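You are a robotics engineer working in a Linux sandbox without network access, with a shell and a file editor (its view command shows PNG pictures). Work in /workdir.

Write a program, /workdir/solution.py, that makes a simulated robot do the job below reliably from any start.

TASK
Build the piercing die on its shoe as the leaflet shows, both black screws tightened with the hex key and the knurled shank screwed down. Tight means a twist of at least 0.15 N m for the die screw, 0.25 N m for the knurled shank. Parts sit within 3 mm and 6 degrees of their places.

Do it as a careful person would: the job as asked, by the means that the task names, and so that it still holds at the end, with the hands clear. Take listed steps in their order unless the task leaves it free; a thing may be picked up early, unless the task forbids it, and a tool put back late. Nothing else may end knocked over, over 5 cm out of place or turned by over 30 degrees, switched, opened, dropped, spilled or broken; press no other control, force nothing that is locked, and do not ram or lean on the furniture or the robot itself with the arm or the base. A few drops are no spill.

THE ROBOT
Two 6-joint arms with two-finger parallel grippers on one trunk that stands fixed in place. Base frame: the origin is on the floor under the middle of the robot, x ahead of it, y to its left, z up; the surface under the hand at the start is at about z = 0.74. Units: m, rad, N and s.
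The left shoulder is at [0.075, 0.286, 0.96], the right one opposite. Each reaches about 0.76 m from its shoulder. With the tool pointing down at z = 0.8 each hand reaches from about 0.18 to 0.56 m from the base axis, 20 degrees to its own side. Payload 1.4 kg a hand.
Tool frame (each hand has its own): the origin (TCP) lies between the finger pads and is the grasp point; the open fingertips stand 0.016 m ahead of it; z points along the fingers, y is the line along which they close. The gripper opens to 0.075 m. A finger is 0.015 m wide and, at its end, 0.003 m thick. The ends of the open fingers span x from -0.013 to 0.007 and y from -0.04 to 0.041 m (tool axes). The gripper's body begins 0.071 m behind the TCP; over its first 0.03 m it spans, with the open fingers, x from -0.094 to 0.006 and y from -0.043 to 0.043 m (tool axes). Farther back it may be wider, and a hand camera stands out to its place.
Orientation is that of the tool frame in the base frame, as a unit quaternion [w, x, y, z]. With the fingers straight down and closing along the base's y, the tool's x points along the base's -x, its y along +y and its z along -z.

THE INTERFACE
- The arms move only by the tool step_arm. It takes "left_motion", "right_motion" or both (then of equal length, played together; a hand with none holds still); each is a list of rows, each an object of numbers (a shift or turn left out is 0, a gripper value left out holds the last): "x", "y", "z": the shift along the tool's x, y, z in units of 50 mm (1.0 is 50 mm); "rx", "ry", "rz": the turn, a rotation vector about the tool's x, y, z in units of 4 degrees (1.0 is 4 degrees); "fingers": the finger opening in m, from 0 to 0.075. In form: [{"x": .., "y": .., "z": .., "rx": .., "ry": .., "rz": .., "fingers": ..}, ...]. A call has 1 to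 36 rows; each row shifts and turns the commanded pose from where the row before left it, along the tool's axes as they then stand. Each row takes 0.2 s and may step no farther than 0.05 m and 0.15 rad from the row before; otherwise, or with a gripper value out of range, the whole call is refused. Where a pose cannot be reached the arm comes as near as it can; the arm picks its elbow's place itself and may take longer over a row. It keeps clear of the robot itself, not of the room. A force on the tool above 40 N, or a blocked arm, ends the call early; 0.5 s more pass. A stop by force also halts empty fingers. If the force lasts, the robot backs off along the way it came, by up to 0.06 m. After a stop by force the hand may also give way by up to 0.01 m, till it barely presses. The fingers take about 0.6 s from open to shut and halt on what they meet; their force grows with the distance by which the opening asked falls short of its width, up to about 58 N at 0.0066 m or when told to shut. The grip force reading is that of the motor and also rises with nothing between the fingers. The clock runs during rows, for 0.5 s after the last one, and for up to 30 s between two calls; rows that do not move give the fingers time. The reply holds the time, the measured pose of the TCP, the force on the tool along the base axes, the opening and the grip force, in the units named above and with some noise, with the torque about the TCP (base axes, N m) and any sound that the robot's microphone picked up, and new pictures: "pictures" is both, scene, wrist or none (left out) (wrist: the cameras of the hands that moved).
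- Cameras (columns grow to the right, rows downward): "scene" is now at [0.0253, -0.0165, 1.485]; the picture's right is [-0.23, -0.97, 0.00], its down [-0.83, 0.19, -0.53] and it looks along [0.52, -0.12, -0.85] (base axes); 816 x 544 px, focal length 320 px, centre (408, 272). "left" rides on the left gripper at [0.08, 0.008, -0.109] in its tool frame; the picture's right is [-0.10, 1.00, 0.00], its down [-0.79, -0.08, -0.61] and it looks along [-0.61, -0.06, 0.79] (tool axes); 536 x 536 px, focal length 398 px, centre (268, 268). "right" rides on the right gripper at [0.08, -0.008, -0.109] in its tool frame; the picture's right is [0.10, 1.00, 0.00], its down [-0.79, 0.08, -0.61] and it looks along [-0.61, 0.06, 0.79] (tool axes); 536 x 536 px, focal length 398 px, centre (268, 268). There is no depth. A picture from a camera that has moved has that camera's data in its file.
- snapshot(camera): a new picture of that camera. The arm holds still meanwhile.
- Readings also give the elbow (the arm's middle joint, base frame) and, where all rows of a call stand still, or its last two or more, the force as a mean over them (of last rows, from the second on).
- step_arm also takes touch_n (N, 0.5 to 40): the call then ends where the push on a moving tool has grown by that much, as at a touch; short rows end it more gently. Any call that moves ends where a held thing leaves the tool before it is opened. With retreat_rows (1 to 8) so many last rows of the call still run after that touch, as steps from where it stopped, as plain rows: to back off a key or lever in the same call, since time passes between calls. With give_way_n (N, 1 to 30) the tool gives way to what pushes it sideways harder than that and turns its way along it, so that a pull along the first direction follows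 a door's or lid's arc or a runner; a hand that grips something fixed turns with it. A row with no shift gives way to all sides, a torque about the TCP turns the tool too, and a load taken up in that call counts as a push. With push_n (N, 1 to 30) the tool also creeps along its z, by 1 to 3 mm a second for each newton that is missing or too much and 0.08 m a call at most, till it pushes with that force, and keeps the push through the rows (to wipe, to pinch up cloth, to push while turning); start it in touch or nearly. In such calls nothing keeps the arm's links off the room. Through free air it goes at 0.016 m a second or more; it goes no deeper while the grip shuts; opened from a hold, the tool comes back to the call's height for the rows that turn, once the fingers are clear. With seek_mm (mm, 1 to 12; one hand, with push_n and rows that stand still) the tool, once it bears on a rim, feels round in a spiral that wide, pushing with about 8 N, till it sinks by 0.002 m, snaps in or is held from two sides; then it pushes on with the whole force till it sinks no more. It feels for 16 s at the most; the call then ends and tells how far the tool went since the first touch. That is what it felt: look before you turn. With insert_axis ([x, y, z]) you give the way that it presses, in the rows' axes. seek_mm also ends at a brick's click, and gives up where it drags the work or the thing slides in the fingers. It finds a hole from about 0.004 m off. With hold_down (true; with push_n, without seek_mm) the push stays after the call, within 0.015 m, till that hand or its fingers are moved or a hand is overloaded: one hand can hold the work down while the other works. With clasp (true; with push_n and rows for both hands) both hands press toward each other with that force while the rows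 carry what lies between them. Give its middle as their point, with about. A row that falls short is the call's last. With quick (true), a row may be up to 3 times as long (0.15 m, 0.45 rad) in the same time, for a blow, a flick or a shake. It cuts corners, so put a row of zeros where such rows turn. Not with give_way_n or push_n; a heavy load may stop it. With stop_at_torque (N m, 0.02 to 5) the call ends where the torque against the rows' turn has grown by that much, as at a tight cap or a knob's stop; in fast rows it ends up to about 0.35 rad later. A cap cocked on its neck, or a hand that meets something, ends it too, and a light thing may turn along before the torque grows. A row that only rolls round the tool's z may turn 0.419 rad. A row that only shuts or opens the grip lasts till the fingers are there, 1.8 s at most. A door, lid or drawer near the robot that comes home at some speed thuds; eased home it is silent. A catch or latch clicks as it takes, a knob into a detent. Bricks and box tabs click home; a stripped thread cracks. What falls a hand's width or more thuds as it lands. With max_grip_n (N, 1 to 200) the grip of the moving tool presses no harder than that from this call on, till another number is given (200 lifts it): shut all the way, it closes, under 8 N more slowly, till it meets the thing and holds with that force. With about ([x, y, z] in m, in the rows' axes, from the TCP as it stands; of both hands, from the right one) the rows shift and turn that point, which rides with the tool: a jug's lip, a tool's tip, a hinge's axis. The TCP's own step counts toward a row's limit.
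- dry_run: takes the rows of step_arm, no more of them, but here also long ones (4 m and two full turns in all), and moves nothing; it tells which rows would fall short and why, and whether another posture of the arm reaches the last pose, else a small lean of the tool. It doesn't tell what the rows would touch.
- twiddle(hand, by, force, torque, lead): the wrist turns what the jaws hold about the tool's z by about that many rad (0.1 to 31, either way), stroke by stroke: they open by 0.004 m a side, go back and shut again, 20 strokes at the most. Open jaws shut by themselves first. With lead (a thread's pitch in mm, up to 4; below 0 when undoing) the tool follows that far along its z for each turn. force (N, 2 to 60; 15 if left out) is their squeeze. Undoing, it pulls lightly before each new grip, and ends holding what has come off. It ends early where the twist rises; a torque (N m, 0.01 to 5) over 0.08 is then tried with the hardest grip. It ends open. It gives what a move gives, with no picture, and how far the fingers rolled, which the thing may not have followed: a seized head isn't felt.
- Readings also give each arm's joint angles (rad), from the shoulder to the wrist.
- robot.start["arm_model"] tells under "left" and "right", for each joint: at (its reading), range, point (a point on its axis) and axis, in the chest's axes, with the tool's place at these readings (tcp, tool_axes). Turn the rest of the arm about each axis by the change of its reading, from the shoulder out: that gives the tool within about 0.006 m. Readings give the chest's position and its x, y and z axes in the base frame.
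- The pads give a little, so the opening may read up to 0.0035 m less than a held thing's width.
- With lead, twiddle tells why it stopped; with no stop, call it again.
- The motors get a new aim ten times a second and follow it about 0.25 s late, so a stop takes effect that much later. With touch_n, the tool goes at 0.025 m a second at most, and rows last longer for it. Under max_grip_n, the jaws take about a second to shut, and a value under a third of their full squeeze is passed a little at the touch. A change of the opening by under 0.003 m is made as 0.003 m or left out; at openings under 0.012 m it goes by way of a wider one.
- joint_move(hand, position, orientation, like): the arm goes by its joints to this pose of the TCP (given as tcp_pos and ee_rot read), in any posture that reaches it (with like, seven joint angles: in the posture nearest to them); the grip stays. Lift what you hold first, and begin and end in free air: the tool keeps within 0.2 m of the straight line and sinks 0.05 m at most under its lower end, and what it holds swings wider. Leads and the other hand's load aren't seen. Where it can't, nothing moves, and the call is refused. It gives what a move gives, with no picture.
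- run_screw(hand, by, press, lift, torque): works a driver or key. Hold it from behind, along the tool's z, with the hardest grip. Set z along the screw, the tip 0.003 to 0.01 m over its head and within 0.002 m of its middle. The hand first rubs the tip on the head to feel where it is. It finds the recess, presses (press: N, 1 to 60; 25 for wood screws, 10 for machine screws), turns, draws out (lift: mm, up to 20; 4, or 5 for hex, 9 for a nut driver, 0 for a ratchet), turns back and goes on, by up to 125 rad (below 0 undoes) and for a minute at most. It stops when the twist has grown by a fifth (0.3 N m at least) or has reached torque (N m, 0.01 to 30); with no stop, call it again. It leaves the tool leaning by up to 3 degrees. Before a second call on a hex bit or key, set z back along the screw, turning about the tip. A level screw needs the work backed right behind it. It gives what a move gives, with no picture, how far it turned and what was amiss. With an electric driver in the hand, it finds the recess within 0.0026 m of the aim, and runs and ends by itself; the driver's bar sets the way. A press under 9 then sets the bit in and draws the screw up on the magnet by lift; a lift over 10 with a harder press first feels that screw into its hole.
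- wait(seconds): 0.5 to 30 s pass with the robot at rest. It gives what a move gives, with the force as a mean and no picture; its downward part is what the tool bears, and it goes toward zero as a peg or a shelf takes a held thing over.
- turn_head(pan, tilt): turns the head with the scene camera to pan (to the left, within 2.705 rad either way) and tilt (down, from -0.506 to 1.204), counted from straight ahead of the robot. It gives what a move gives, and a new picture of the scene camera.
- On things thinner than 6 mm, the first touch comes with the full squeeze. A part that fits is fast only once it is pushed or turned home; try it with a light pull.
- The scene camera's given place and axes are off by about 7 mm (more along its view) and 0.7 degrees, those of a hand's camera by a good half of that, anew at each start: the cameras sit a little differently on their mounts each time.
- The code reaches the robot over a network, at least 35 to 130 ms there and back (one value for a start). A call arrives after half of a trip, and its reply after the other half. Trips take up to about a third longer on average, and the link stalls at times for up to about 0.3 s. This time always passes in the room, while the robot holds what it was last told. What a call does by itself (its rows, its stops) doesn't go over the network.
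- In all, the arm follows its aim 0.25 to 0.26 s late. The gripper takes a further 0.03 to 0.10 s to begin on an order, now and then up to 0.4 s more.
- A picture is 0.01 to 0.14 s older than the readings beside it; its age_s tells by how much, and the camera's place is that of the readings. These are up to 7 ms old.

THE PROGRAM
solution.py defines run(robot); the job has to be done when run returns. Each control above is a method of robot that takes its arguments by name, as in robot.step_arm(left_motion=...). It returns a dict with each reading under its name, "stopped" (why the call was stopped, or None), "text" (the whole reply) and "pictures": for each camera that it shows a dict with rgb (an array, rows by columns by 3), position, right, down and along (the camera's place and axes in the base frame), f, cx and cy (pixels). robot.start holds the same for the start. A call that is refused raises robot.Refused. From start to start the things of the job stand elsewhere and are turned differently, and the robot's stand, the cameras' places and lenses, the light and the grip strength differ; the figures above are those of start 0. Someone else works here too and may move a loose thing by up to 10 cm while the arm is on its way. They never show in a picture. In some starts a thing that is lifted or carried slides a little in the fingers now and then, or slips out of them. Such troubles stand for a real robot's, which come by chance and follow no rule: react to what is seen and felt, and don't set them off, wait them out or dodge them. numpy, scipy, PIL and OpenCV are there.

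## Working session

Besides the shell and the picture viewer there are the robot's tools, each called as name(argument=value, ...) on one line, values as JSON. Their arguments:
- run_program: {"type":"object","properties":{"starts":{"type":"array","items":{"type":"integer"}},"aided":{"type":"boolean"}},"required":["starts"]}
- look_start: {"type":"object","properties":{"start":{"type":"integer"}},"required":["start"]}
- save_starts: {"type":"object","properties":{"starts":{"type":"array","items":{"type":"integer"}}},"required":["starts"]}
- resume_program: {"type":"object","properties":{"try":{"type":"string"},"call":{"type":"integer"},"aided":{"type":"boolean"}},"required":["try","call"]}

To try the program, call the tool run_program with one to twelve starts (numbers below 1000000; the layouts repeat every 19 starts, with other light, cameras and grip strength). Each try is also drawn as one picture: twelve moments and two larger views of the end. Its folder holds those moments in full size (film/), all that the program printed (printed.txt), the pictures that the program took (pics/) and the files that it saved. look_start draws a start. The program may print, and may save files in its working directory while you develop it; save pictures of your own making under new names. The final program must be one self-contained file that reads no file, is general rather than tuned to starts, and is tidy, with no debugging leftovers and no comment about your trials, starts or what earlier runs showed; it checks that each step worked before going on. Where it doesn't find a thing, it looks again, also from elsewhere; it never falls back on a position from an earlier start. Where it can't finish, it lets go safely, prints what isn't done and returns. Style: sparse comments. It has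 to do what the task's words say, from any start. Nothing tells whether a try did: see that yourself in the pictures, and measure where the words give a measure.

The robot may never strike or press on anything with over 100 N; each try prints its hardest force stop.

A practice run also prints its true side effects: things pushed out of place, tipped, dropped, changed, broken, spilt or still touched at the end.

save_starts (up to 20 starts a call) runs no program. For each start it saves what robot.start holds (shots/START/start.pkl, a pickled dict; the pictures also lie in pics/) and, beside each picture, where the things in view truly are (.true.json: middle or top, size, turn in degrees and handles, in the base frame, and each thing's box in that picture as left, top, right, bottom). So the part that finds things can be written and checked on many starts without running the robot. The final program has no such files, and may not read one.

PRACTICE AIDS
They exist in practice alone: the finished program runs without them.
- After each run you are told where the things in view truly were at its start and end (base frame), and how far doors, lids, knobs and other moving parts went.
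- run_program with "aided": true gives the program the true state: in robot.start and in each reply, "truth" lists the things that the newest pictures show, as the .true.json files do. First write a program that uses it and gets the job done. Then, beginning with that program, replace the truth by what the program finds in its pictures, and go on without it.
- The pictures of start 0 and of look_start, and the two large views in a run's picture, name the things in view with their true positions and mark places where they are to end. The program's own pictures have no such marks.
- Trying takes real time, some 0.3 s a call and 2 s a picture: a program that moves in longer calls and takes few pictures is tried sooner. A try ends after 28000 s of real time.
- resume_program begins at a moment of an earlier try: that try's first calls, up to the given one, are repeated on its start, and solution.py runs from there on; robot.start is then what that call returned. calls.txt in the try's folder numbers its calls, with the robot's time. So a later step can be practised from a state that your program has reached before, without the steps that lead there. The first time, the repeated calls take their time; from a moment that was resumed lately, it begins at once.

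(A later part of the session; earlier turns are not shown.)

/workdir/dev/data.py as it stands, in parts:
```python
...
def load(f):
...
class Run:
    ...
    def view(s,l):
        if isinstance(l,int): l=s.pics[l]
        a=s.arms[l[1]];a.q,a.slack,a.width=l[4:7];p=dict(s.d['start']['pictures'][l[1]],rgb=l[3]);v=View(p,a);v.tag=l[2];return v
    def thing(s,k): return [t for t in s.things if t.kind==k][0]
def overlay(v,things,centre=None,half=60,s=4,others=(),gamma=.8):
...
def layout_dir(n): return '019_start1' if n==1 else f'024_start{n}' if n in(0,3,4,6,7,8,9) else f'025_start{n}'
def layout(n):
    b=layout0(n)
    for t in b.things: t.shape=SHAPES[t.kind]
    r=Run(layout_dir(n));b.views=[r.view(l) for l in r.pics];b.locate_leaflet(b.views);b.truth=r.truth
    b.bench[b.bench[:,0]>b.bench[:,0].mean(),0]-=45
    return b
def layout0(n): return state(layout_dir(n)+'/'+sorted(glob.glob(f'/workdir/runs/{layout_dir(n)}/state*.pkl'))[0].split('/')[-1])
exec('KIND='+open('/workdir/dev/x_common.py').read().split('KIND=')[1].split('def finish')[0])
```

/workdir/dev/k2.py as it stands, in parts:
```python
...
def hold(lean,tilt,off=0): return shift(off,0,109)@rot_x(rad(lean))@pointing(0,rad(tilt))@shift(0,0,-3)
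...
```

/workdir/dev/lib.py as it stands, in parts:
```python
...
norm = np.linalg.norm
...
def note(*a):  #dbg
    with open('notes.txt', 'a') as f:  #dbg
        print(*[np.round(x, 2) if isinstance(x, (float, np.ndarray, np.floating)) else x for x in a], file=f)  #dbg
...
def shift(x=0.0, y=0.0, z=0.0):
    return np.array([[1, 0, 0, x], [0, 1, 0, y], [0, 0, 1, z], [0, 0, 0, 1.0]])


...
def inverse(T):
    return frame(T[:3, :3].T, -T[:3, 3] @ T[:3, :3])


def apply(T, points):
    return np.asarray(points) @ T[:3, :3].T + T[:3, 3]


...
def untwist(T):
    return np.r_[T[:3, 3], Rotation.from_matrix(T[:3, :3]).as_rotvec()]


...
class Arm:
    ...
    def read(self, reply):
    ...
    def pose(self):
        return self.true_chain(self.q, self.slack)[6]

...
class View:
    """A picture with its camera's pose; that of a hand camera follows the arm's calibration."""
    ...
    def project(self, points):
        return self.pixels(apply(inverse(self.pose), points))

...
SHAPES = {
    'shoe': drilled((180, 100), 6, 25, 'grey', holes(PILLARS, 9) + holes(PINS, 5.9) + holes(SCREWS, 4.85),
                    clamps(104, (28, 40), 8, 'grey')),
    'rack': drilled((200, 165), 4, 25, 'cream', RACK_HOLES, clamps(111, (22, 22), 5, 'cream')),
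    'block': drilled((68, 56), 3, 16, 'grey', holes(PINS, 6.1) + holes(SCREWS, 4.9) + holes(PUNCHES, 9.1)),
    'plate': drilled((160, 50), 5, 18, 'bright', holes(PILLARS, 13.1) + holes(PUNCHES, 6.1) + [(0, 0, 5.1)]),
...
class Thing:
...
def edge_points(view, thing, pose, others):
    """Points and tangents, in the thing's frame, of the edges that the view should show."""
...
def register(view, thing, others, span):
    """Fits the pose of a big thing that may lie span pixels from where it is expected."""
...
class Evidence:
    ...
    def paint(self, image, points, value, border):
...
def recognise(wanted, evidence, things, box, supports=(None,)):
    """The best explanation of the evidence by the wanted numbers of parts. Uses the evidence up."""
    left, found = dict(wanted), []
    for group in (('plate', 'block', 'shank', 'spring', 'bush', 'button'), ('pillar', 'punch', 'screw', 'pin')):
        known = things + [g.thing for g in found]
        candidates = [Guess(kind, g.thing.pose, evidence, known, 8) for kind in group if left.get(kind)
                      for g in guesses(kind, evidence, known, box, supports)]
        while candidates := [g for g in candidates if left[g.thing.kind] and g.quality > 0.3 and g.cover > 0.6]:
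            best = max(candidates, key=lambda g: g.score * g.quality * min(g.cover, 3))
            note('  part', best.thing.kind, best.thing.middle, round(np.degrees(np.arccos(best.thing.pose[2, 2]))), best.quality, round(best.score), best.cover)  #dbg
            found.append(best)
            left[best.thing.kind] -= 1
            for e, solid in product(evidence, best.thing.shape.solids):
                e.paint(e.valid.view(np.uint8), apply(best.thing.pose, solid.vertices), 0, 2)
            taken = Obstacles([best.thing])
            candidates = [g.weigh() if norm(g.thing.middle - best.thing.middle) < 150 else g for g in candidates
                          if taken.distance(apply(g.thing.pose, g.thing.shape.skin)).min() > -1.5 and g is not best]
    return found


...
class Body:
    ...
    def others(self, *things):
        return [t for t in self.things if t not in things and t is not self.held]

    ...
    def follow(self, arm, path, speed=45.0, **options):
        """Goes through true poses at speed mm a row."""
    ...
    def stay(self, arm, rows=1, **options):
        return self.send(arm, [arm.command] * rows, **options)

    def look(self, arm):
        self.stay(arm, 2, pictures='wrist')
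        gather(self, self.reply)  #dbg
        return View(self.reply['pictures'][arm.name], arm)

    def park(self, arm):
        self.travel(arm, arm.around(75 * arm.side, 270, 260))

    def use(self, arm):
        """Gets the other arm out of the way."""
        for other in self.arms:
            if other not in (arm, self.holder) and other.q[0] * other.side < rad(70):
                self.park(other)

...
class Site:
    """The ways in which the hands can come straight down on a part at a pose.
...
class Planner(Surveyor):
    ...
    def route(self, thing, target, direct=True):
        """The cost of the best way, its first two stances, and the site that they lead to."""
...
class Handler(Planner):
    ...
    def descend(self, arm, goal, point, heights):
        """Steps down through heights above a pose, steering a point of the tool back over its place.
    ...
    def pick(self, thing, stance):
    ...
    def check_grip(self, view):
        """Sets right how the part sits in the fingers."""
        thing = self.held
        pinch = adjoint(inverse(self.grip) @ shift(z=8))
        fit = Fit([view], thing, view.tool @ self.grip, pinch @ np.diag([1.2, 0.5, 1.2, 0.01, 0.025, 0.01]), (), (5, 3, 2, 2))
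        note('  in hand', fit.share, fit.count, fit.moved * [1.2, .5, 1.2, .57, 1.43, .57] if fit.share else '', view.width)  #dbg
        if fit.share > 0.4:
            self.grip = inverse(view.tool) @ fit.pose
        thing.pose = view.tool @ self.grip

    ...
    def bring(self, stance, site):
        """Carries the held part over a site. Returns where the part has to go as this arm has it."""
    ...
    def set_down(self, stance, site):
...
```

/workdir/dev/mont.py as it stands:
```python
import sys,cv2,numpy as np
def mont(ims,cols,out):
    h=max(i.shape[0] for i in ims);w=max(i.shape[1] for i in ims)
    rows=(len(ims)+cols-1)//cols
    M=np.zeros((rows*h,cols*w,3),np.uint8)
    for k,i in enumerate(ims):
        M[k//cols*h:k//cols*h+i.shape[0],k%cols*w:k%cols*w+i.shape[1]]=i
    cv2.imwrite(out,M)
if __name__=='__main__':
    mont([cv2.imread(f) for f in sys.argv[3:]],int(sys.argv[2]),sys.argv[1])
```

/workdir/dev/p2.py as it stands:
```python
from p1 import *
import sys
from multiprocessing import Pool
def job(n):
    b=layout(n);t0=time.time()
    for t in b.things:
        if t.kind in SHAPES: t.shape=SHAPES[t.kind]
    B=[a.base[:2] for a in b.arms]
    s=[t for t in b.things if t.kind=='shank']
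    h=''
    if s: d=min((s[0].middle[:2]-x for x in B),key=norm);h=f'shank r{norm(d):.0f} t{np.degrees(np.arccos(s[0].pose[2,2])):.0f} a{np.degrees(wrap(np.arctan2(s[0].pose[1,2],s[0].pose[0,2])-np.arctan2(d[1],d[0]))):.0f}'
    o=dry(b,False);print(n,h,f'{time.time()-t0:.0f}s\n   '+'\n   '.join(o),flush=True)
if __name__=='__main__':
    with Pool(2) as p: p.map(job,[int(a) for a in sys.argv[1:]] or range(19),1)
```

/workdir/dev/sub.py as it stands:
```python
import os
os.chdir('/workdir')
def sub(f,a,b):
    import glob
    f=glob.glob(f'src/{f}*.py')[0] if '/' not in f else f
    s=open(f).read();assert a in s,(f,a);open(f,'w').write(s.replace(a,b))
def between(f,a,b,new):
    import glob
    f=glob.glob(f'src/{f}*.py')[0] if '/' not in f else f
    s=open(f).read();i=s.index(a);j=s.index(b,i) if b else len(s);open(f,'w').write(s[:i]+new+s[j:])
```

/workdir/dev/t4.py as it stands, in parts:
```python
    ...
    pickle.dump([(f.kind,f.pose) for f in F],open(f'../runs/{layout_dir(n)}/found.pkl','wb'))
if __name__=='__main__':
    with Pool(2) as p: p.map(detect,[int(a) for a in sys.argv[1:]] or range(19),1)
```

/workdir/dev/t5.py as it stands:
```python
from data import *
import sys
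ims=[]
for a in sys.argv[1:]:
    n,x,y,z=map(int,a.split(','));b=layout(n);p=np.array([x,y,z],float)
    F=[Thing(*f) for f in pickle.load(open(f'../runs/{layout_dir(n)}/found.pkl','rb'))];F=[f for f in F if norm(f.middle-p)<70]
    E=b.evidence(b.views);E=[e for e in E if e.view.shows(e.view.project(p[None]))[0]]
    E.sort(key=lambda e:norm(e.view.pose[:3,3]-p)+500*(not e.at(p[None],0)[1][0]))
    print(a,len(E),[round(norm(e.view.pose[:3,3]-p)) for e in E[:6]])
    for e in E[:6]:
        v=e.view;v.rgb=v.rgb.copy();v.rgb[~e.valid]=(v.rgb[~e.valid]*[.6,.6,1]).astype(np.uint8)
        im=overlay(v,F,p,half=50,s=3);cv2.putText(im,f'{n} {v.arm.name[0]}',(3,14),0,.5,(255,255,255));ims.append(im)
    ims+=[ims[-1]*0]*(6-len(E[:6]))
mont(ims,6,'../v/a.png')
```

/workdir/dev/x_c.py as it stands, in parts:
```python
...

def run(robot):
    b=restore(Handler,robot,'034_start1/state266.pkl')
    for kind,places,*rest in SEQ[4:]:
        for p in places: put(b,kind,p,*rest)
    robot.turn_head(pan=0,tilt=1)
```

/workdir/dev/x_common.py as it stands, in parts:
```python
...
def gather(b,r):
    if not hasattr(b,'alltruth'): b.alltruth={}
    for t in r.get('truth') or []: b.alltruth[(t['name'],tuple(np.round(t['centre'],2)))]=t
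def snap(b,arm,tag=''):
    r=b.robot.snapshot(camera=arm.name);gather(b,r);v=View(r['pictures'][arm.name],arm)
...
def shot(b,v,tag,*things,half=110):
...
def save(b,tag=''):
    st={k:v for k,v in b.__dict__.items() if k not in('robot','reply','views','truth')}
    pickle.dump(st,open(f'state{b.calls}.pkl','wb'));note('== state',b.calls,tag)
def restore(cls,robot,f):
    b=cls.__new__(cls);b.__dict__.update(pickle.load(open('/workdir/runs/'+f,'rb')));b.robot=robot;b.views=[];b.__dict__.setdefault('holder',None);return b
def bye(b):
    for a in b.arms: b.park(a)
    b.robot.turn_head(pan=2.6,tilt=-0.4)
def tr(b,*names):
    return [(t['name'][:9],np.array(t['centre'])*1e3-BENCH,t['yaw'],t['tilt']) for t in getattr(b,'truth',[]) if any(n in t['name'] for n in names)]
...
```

View /workdir/v/a.png

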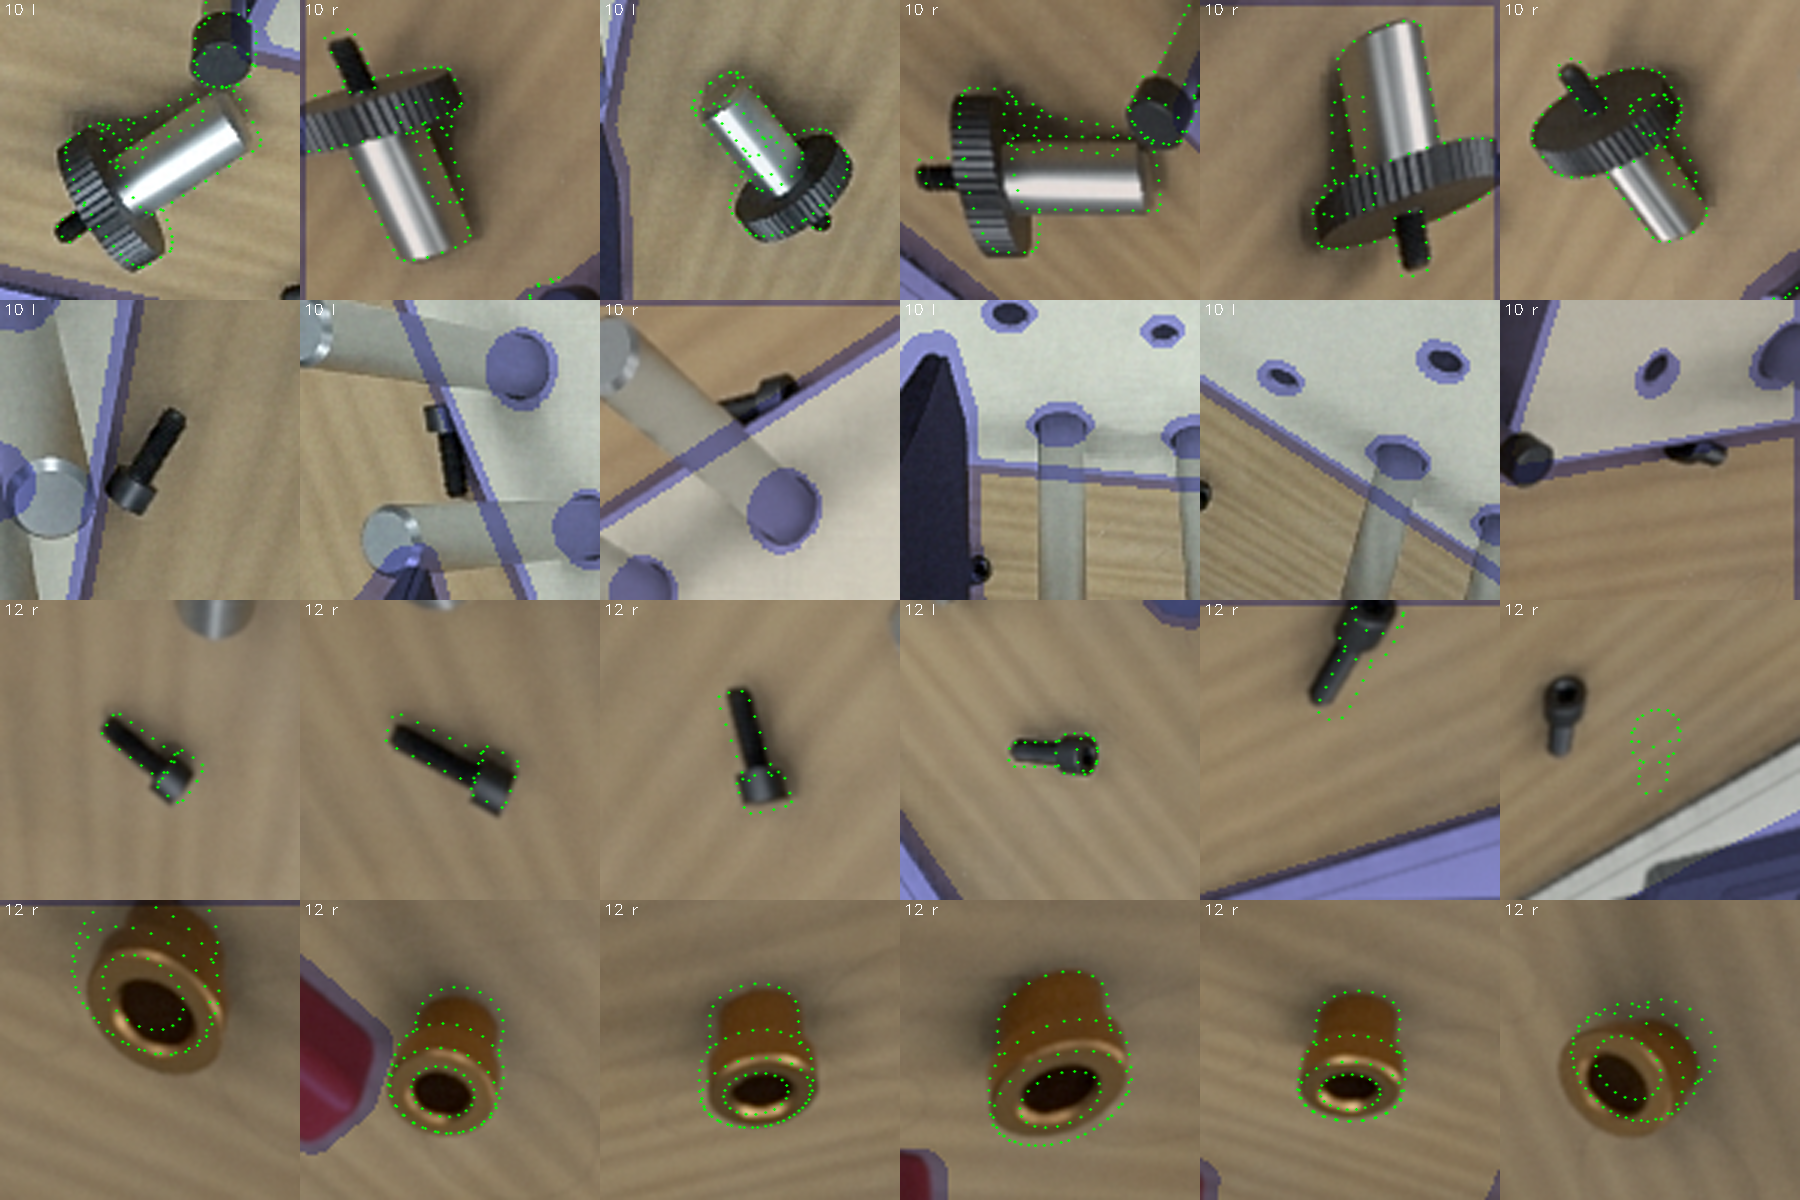

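```bash
cd /workdir && head -42 runs/025_start12/notes.txt | cut -c1-200; for d in runs/024_start* runs/025_start*; do echo $d $(grep -c 'sight left' $d/notes.txt) $(grep -c 'sight right' $d/notes.txt) $(grep resid $d/notes.txt | cut -c1-60); done
```

```text
  overview grey [499. -50.] 90.01 0.72
  overview cream [484. 232.] 90.01 0.84
  overview red [ 613. -434.] 85.01 0.45
  overview cream [700.  16.] -12.0 0.91
left choices 101
  sight left rack 60 307 0.9 [-11.62  20.99 -15.8    3.6   -0.9   -0.95]
  sight left rack 17 344 0.9 [-0.17  1.21  2.2   0.28  0.23  0.05]
  sight left shoe 60 209 0.89 [-14.87 -18.94   3.66  -0.17   0.01  -0.09]
  sight left shoe 44 219 0.78 [ 1.74 -0.09 -1.45  0.2   0.13 -0.05]
  sight left shoe 18 219 0.66 [-1.75  0.98  1.82 -0.19  0.16  0.05]
  sight left rack 11 295 0.84 [-0.19 -1.51  0.57 -0.2  -0.1  -0.2 ]
  sight left shoe 9 219 0.66 [ 1.4   1.02  0.86 -0.17 -0.23  0.03]
  sight left rack 8 336 0.86 [-0.16 -0.77  0.05  0.11  0.15  0.01]
  sight left shoe 7 216 0.72 [ 1.96 -0.62  0.32  0.01 -0.17  0.14]
right choices 101
  sight right shoe 60 219 0.63 [21.92 12.28 15.52 -2.13 -3.82 -2.18]
  sight right shoe 30 219 0.83 [-1.02 -6.32 -2.87 -0.   -0.22  0.39]
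  sight right rack 35 336 0.89 [14.11  5.97  0.71  0.49 -1.55  0.68]
  sight right shoe 21 219 0.69 [-5.75  0.26 -3.14  0.08  0.1   0.32]
  sight right shoe 10 219 0.26 [ -0.71 -11.04   3.71  -1.08  -1.45   2.42]
  sight right shoe 14 219 0.56 [-1.47  0.95  3.95  0.1   0.26 -0.34]
  sight right shoe 9 219 0.58 [ 1.8   3.95  1.24  0.68 -0.38  0.25]
  sight right rack 9 331 0.85 [ 1.64 -0.26  0.47  0.19 -0.16 -0.11]
  sight right shoe 8 219 0.72 [-0.91  0.49 -0.13 -0.17  0.06  0.26]
  sight right shoe 7 208 0.98 [-0.24 -0.86 -0.52  0.08 -0.26 -0.24]
left [-1.95  0.26 -0.98 -2.72 -0.44  0.94  0.06  0.21  0.2   1.62  0.05] [-2.58 -1.54  4.32] [ 0.16 -0.56] [2.01 1.46 4.03] [-0.26  0.07 -0.22]
right [-2.13  0.51 -1.57  5.19 -1.26  2.82  0.06  0.16  0.72  0.98  0.05] [ 3.44  1.77 -5.49] [-0.01 -0.77] [-3.13 -2.8   5.31] [ 0.1  -0.13  0.  ]
resid [0.63 0.43 0.31 0.06 0.13 0.1  1.68] [array([502.44, -79.21,  88.15]), array([492.73, 201.18,  87.93])]
  overview grey [499. -50.] 90.01 0.72
  overview cream [484. 232.] 90.01 0.84
  overview red [ 607. -467.] 80.01 0.46
  overview cream [703. -20.] -12.0 0.88
sweep 8 9 1 0
key 1.62 4.76 0.4 [-13.5   2.    0. ] [ 595.77 -464.04    2.51] 87.23
stand 2.03 4.91 0.37 [-3.5 -0.5  0. ] [ 593.81 -463.67   -1.25] 88.28
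sweep 498 26 86 10
  part plate [ 490.29 -273.03    9.  ] 0 2.09 18886 7.6
  part block [ 432.88 -465.54    8.  ] 0 1.75 7394 6.98
  part spring [ 529.39 -377.64   25.  ] 0 1.82 3161 7.89
  part shank [601.71 -72.54  19.06] 108 1.65 3418 7.92
  part bush [ 653.23 -373.63   13.5 ] 0 1.73 2028 7.85
  part spring [ 375.91 -327.64   25.  ] 0 1.31 2171 7.2
runs/024_start0 9 9 resid [0.42 0.46 0.42 0.13 0.11 0.06 2.78] [array([ 507.67,
runs/024_start2 9 2
runs/024_start3 9 9 resid [0.2 0.42 0.24 0.11 0.1 0.07 1.31] [array([ 411.02,
runs/024_start4 9 9 resid [0.34 0.4 0.6 0.15 0.1 0.05 1.52] [array([ 460.72,
runs/024_start5 9 4
runs/024_start6 9 9 resid [0.42 0.15 0.32 0.16 0.14 0.09 1.35] [array([503. , -
runs/024_start7 12 9 resid [0.47 0.44 0.59 0.19 0.2 0.05 2.68] [array([ 451.05,
runs/024_start8 9 9 resid [0.37 0.31 0.37 0.11 0.09 0.04 1.69] [array([459.87,
runs/024_start9 9 9 resid [0.42 0.38 0.49 0.17 0.1 0.12 2.03] [array([502.64, -
runs/025_start10 9 9 resid [0.62 0.32 0.3 0.15 0.18 0.09 2.2 ] [array([ 508.77,
runs/025_start11 14 9 resid [0.52 0.33 0.24 0.15 0.11 0.03 2.16] [array([ 454.01,
runs/025_start12 9 10 resid [0.63 0.43 0.31 0.06 0.13 0.1 1.68] [array([502.44, -
runs/025_start13 9 14 resid [0.28 0.32 0.42 0.15 0.13 0.08 2.06] [array([519.16,
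runs/025_start14 10 9 resid [0.35 0.35 0.46 0.12 0.07 0.05 2.47] [array([ 418.02,
runs/025_start15 9 9 resid [0.24 0.12 0.49 0.19 0.13 0.08 1.68] [array([498.14, -
runs/025_start16 9 9 resid [0.44 0.4 0.47 0.16 0.16 0.1 1.69] [array([351.25, 1
runs/025_start17 10 9 resid [0.39 0.29 0.23 0.17 0.08 0.06 1.59] [array([409.29,
runs/025_start18 9 9 resid [0.41 0.5 0.4 0.16 0.11 0.09 1.69] [array([ 459.11,
runs/025_start2 9 9 resid [0.42 0.26 0.48 0.15 0.17 0.07 2.27] [array([341.13, -
runs/025_start5 9 9 resid [0.34 0.47 0.29 0.22 0.16 0.08 1.52] [array([ 406.16,
```

```bash
cd /workdir/dev && export OMP_NUM_THREADS=1 OPENBLAS_NUM_THREADS=1 && cat > k6.py <<'E'
from data import *
b=layout(12);r=Run(layout_dir(12));ims=[]
S=[s for s in r.d['sight'] if s[0]=='right']
for l in [l for l in r.pics if l[0]=='cal' and l[1]=='right']:
    v=r.view(l);s=[s for s in S if np.allclose(s[1],l[4])]
    t=Thing(l[2],v.pose@s[0][4]) if s else r.thing(l[2])
    ims.append(overlay(v,[t],s=1))
    if s: e=untwist(inverse(r.thing(l[2]).pose)@t.pose);print(l[2],e*[1,1,1,57,57,57],e@s[0][5]@e,np.degrees(l[4]))
mont(ims[:8],4,'../v/a.png')
E
python k6.py
```

```text
shoe [-1.2   0.77  1.03  0.29  0.51 -0.29] 3.12389565133038 [34.12 23.82 80.96 55.09 -8.46 -0.8 ]
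shoe [ 0.73 -0.43  0.26  0.39 -0.07  0.08] 4.049429975214561 [ 18.09  48.94  41.28  77.68  15.77 -22.21]
rack [ 0.34  0.38 -0.34  0.05 -0.24  0.11] 1.2342619783144602 [ 69.54  52.79  43.21  55.49 -28.79  84.56]
shoe [ 1.38  0.91 -0.57 -0.25 -0.3   0.18] 3.5249287818022856 [ -1.67  32.55  62.86  75.66  35.39 103.6 ]
shoe [-1.42  0.88  0.99  0.04  0.29 -0.25] 2.474559088953975 [ 40.23 -23.92 140.79  17.15 -11.38  -4.37]
shoe [ 1.28  2.73  1.71  0.52 -0.36  0.32] 6.645032397885229 [ 51.76  42.14  54.    74.57 -29.18 -60.4 ]
rack [ 0.19  0.04  0.16  0.28 -0.03 -0.06] 2.1716620543279257 [ 47.26  46.37  46.6   55.47   7.84 -73.03]
shoe [-0.7   0.31  0.26 -0.23  0.    0.19] 1.0791672077424195 [-22.04   8.04 102.43  62.25  46.24  96.82]
shoe [-0.13 -0.47 -0.49  0.04 -0.33 -0.19] 2.3248130512647838 [33.3  28.68 75.56 56.09  0.56 93.84]
```

View /workdir/v/a.png

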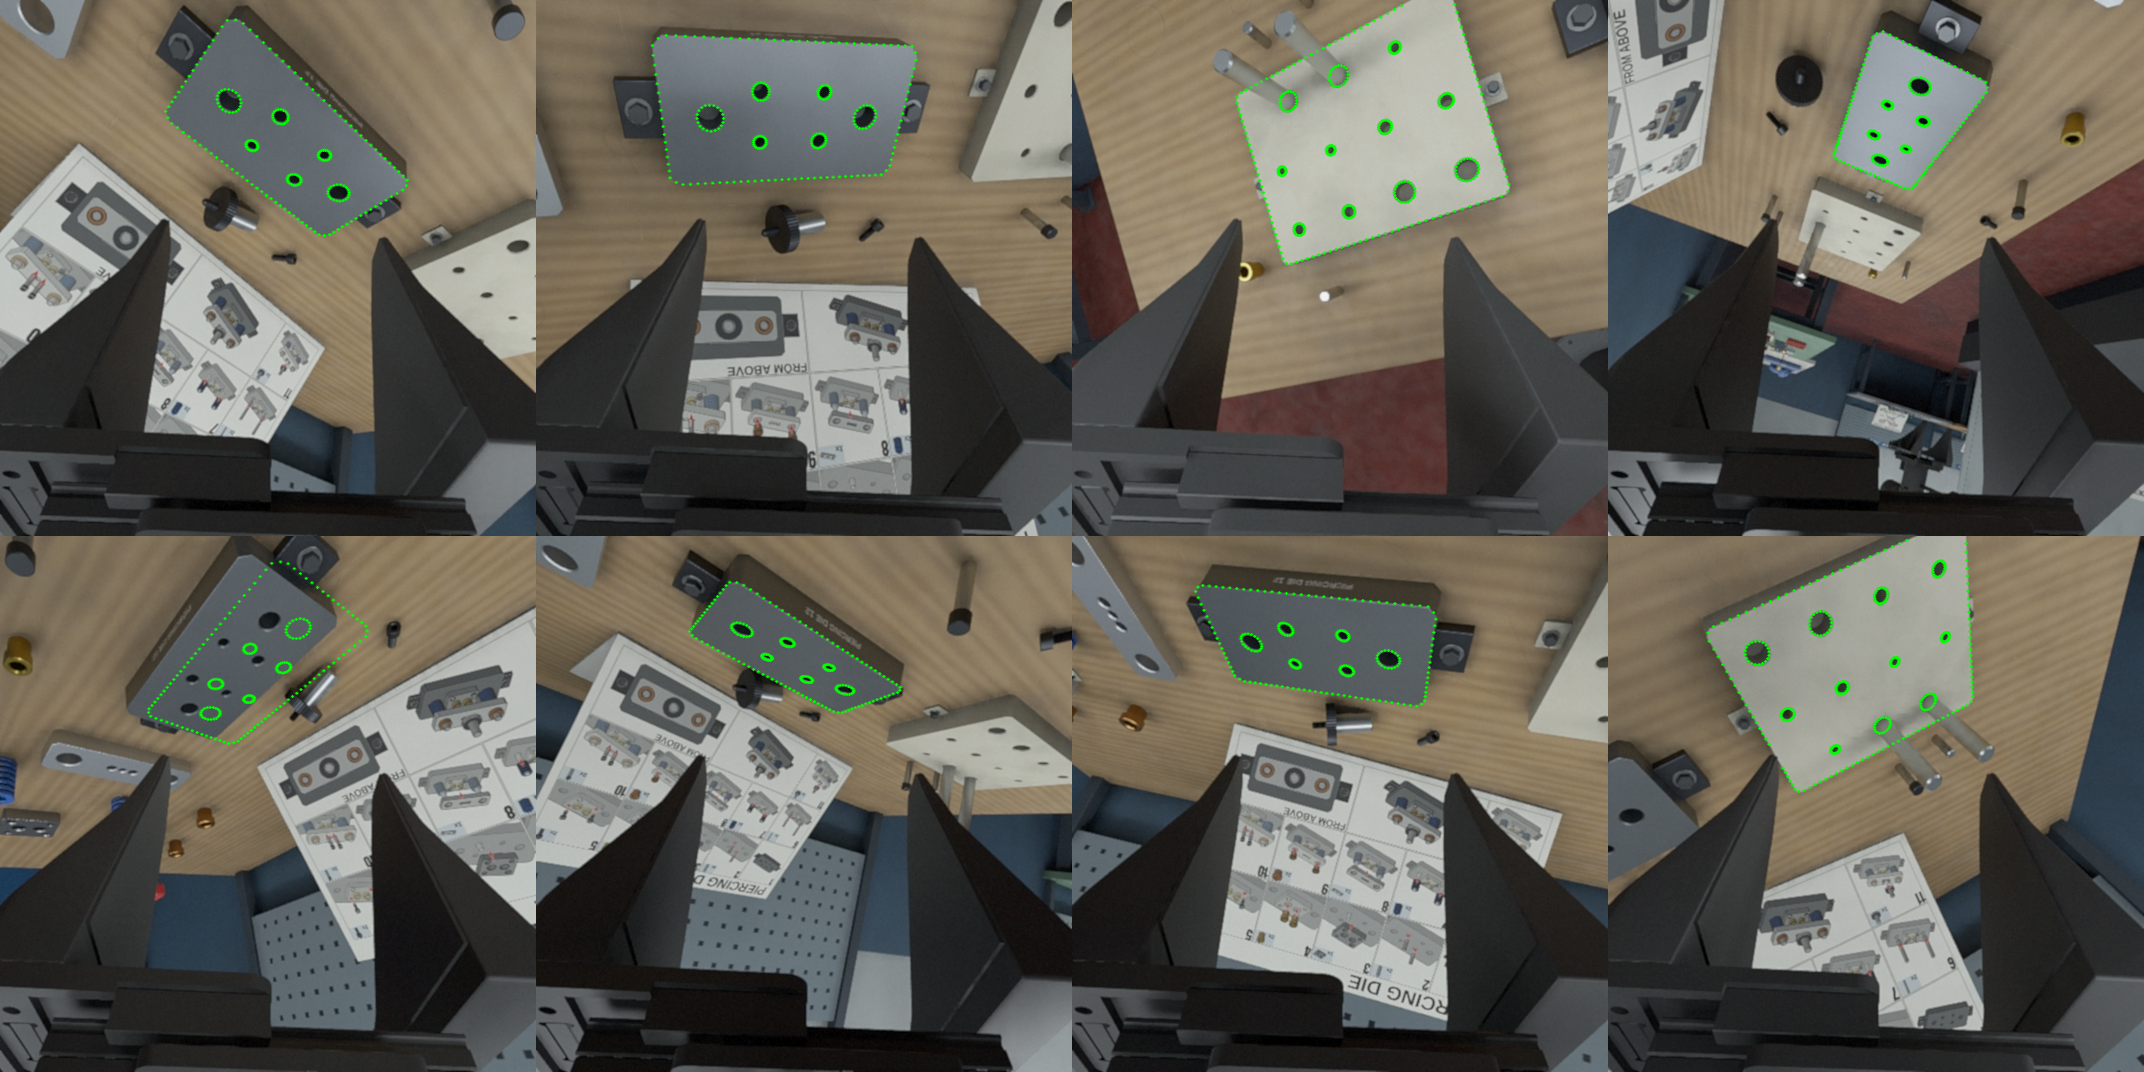

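```bash
cd /workdir/dev && export OMP_NUM_THREADS=1 OPENBLAS_NUM_THREADS=1 && cat > k8.py <<'E'
from data import *
from multiprocessing import Pool
def job(n):
    b=layout(n);out=[]
    for i,v in enumerate(b.views):
        best=None
        for t in (b.shoe,b.rack):
            if len(edge_points(v,t,t.pose,b.others(t))[0])<130 or norm(v.pose[:3,3]-t.pose[:3,3])>520: continue
            f=register(v,t,b.others(t),40)
            if f.share>.55 and (best is None or f.share>best[0].share): best=(f,t)
        if best:
            f,t=best;P=edge_points(v,t,f.pose,[])[0];d=(v.project(apply(f.pose,P))-v.project(apply(t.pose,P)))
            out.append((n,i,v.arm.name[0],v.tag,np.sqrt((d**2).sum(1).mean()),d.mean(0),np.degrees(v.q),v.slack,v.arm.load(v.q),untwist(inverse(v.pose)@t.pose@inverse(f.pose)@v.pose)))
    return out
if __name__=='__main__':
    with Pool(2) as p: R=sum(p.map(job,range(19),1),[])
    pickle.dump(R,open('res.pkl','wb'));e=np.array([r[4] for r in R]);print(len(R),np.percentile(e,[50,75,90,95,98]))
    for r in R:
        if r[4]>4.5: print(*r[:4],round(r[4],1),r[5].round(),r[6].round(),r[8][3:].round(2))
E
timeout 570 python k8.py
```

```text
519 [0.88 1.5  2.38 2.84 3.39]
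0 39 r sweep 5.2 [ 4. -4.] [ 24.  31.  72.  82.   6. -37.] [-0.11 -0.04  0.  ]
12 13 r shoe 26.3 [-25.  -6.] [  50.   42.   54.   76.  -27. -108.] [0.18 0.18 0.  ]
12 39 r sweep 5.4 [-5.  3.] [17. 51. 39. 67. 26. 66.] [ 0.51 -0.16 -0.  ]
```

```bash
cd /workdir && sed -n 30,42p runs/025_start12/calls.txt | cut -c1-260; ls runs/025_start12/pics | sed -n 24,34p; cd dev; cat > k6.py <<'E'
from data import *
r=Run(layout_dir(12))
for i in range(9,19):
    l=r.pics[i];print(i,l[1],np.degrees(l[4]),l[5])
E
python k6.py
```

```text
30 77.0 s step_arm
31 83.3 s step_arm
32 84.3 s step_arm
33 88.2 s step_arm
34 89.2 s step_arm
35 91.9 s step_arm
36 92.9 s step_arm
37 95.1 s step_arm
38 96.1 s step_arm
39 99.6 s step_arm
40 100.6 s step_arm
41 103.3 s step_arm
42 104.3 s step_arm
026_left.png
029_left.json
029_left.png
033_right.json
033_right.png
036_right.json
036_right.png
039_right.json
039_right.png
041_right.json
041_right.png
9 right [34.12 23.82 80.96 55.09 -8.46 -0.8 ] -1.0
10 right [ 18.09  48.94  41.28  77.68  15.77 -22.21] 1.0
11 right [ 69.54  52.79  43.21  55.49 -28.79  84.56] -0.4763769689640609
12 right [ -1.67  32.55  62.86  75.66  35.39 103.6 ] 1.0
13 right [  49.93   41.76   54.07   76.14  -26.92 -107.85] -0.907243850061641
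14 right [ 40.23 -23.92 140.79  17.15 -11.38  -4.37] 1.0
15 right [ 51.76  42.14  54.    74.57 -29.18 -60.4 ] -1.0
16 right [ 47.26  46.37  46.6   55.47   7.84 -73.03] 0.935422945106346
17 right [-22.04   8.04 102.43  62.25  46.24  96.82] 1.0
18 right [33.3  28.68 75.56 56.09  0.56 93.84] -1.0
```

```bash
cd /workdir && export OMP_NUM_THREADS=1 OPENBLAS_NUM_THREADS=1
PYTHONPATH=dev python - <<'E'
from sub import *
between('m5',"    def look(self, arm):","    def park",'''    def look(self, arm):
        """A picture, taken once the arm has come to rest."""
        for _ in range(6):
            before = arm.q
            self.stay(arm)
            if abs(arm.q - before).max() < 0.004:
                break
        if _ > 1: note('  settle', _, arm.force, arm.torque)  #dbg
        reply = self.robot.snapshot(camera=arm.name)
        self.calls += 1; gather(self, reply)  #dbg
        return View(reply['pictures'][arm.name], arm)

''')
sub('m4d',"""                e.paint(e.valid.view(np.uint8), apply(best.thing.pose, solid.vertices), 0, 2)
""","""                corners = apply(best.thing.pose, solid.vertices)
                shadow = np.c_[corners[:, :2], np.full(len(corners), floor)]
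                e.paint(e.valid.view(np.uint8), np.vstack([corners, shadow]), 0, 3)
""")
sub('m4d',"            for e, solid in product(","            floor = apply(best.thing.pose, best.thing.shape.vertices)[:, 2].min()\n            for e, solid in product(")
sub('m8',"np.diag([1.2, 0.5, 1.2, 0.01, 0.025, 0.01])","np.diag([1.2, 0.5, 1.2, 0.005, 0.006, 0.005])")
s=open('dev/x_common.py').read()
s=s.replace("b.__dict__.setdefault('holder',None);return b","b.__dict__.setdefault('holder',None)\n    for t in b.things: t.shape=SHAPES[t.kind]\n    return b")
open('dev/x_common.py','w').write(s)
s=open('dev/x_c.py').read()
s=s[:s.index('def run')]+'''def run(robot):
    b=restore(Handler,robot,'035_start1/state597.pkl')
    for t in b.things:
        if t.kind=='punch': t.pose[2,3]=56
    t=[t for t in b.things if t.kind=='shank'][0];hosts=[t for t in b.things if t.kind in('plate','punch','bush')]
    for k in range(4):
        dst=Site(b,t,b.shoe.pose@shift(z=91),hosts,104)
        c,s,d,site=b.route(t,dst)
        note(t.kind,'plan',s.arm.name,c,'tilt',round(np.degrees(np.arctan2(s.hold.pose[0,2],-s.hold.pose[2,2]))),s.hold.pose[:3,3],'direct' if site is dst else site.pose[:3,3])
        b.pick(t,s);note(tr(b,'shank'))
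        if site is dst: break
        b.set_down(d,site);t.pose=site.pose
    b.part=b.bring(d,site);b.d=d;save(b);note(tr(b,'shank','plate'))
    arm=d.arm;foot=b.grip[:3,3]
    goal=b.descend(arm,b.part@inverse(b.grip),foot,(12,8,5));b.goal=goal;save(b)
    for z in (3,1,-1,-3,-5):
        b.follow(arm,[shift(z=z)@goal],3);v=b.look(arm)
        note(z,apply(arm.pose,foot)-b.part[:3,3],arm.force,tr(b,'shank'))
    shot(b,v,'down',Thing('shank',arm.pose@b.grip),half=160);save(b)
'''
open('dev/x_c.py','w').write(s)
s=open('dev/x_common.py').read()
s=s.replace("    if not hasattr(b,'alltruth'): b.alltruth={}\n","    if not hasattr(b,'alltruth'): b.alltruth={}\n    if r.get('truth'): b.truth=r['truth']\n")
open('dev/x_common.py','w').write(s)
E
python dev/build.py dev/x_common.py dev/x_c.py
```

```text
(no output)
```

resume_program(try="035_start1", call=597, aided=true)

```text
start 1: the program ran to its end; ended at 856 s after 33 calls; force stops 0; side effects: die shank is still touched; picture: runs/036_start1/film.png
truly, at the start (base frame, m): guide pillar middle [0.493, 0.22, 0.801], turned -90.0 degrees; dowel pin middle [0.571, 0.049, 0.757], turned -74.0 degrees; die button middle [0.655, 0.178, 0.752], turned 39.0 degrees; die spring middle [0.592, -0.161, 0.765], turned 62.0 degrees; punch middle [0.355, -0.022, 0.764], turned 161.0 degrees; guide pillar middle [0.493, 0.17, 0.801], turned -90.0 degrees; dowel pin middle [0.605, 0.137, 0.757], turned 37.0 degrees; die button middle [0.375, 0.023, 0.752], turned -173.0 degrees; die spring middle [0.535, -0.288, 0.765], turned 70.0 degrees; guide bush middle [0.48, -0.378, 0.753], turned -77.0 degrees; punch middle [0.273, -0.118, 0.764], turned -120.0 degrees; die block middle [0.356, -0.33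, 0.748], turned 153.0 degrees; punch plate middle [0.361, -0.175, 0.749], turned 80.0 degrees; die screw middle [0.599, -0.094, 0.745], turned 7.0 degrees; die screw middle [0.57, 0.097, 0.745], turned -115.0 degrees; knurled shank middle [0.651, 0.09, 0.759], turned 116.0 degrees
truly, at the end (base frame, m): guide pillar middle [0.459, -0.169, 0.8], turned -79.0 degrees; die spring middle [0.458, -0.169, 0.79], turned 63.0 degrees; guide bush middle [0.459, -0.054, 0.83], turned -106.0 degrees; punch middle [0.459, -0.124, 0.82], turned -36.0 degrees; guide pillar middle [0.459, -0.053, 0.8], turned -122.0 degrees; die spring middle [0.458, -0.053, 0.79], turned 100.0 degrees; guide bush middle [0.459, -0.17, 0.83], turned -57.0 degrees; punch middle [0.459, -0.099, 0.82], turned 119.0 degrees; die block middle [0.458, -0.11, 0.773], turned -90.0 degrees; punch plate middle [0.459, -0.112, 0.824], turned 90.0 degrees; die screw middle [0.44, -0.087, 0.779], turned 150.0 degrees; knurled shank middle [0.459, -0.112, 0.865], turned 115.0 degrees; leaflet middle [0.781, -0.188, 0.873], turned -87.0 degrees; red hex key middle [0.568, -0.49, 0.805], turned -90.0 degrees
```

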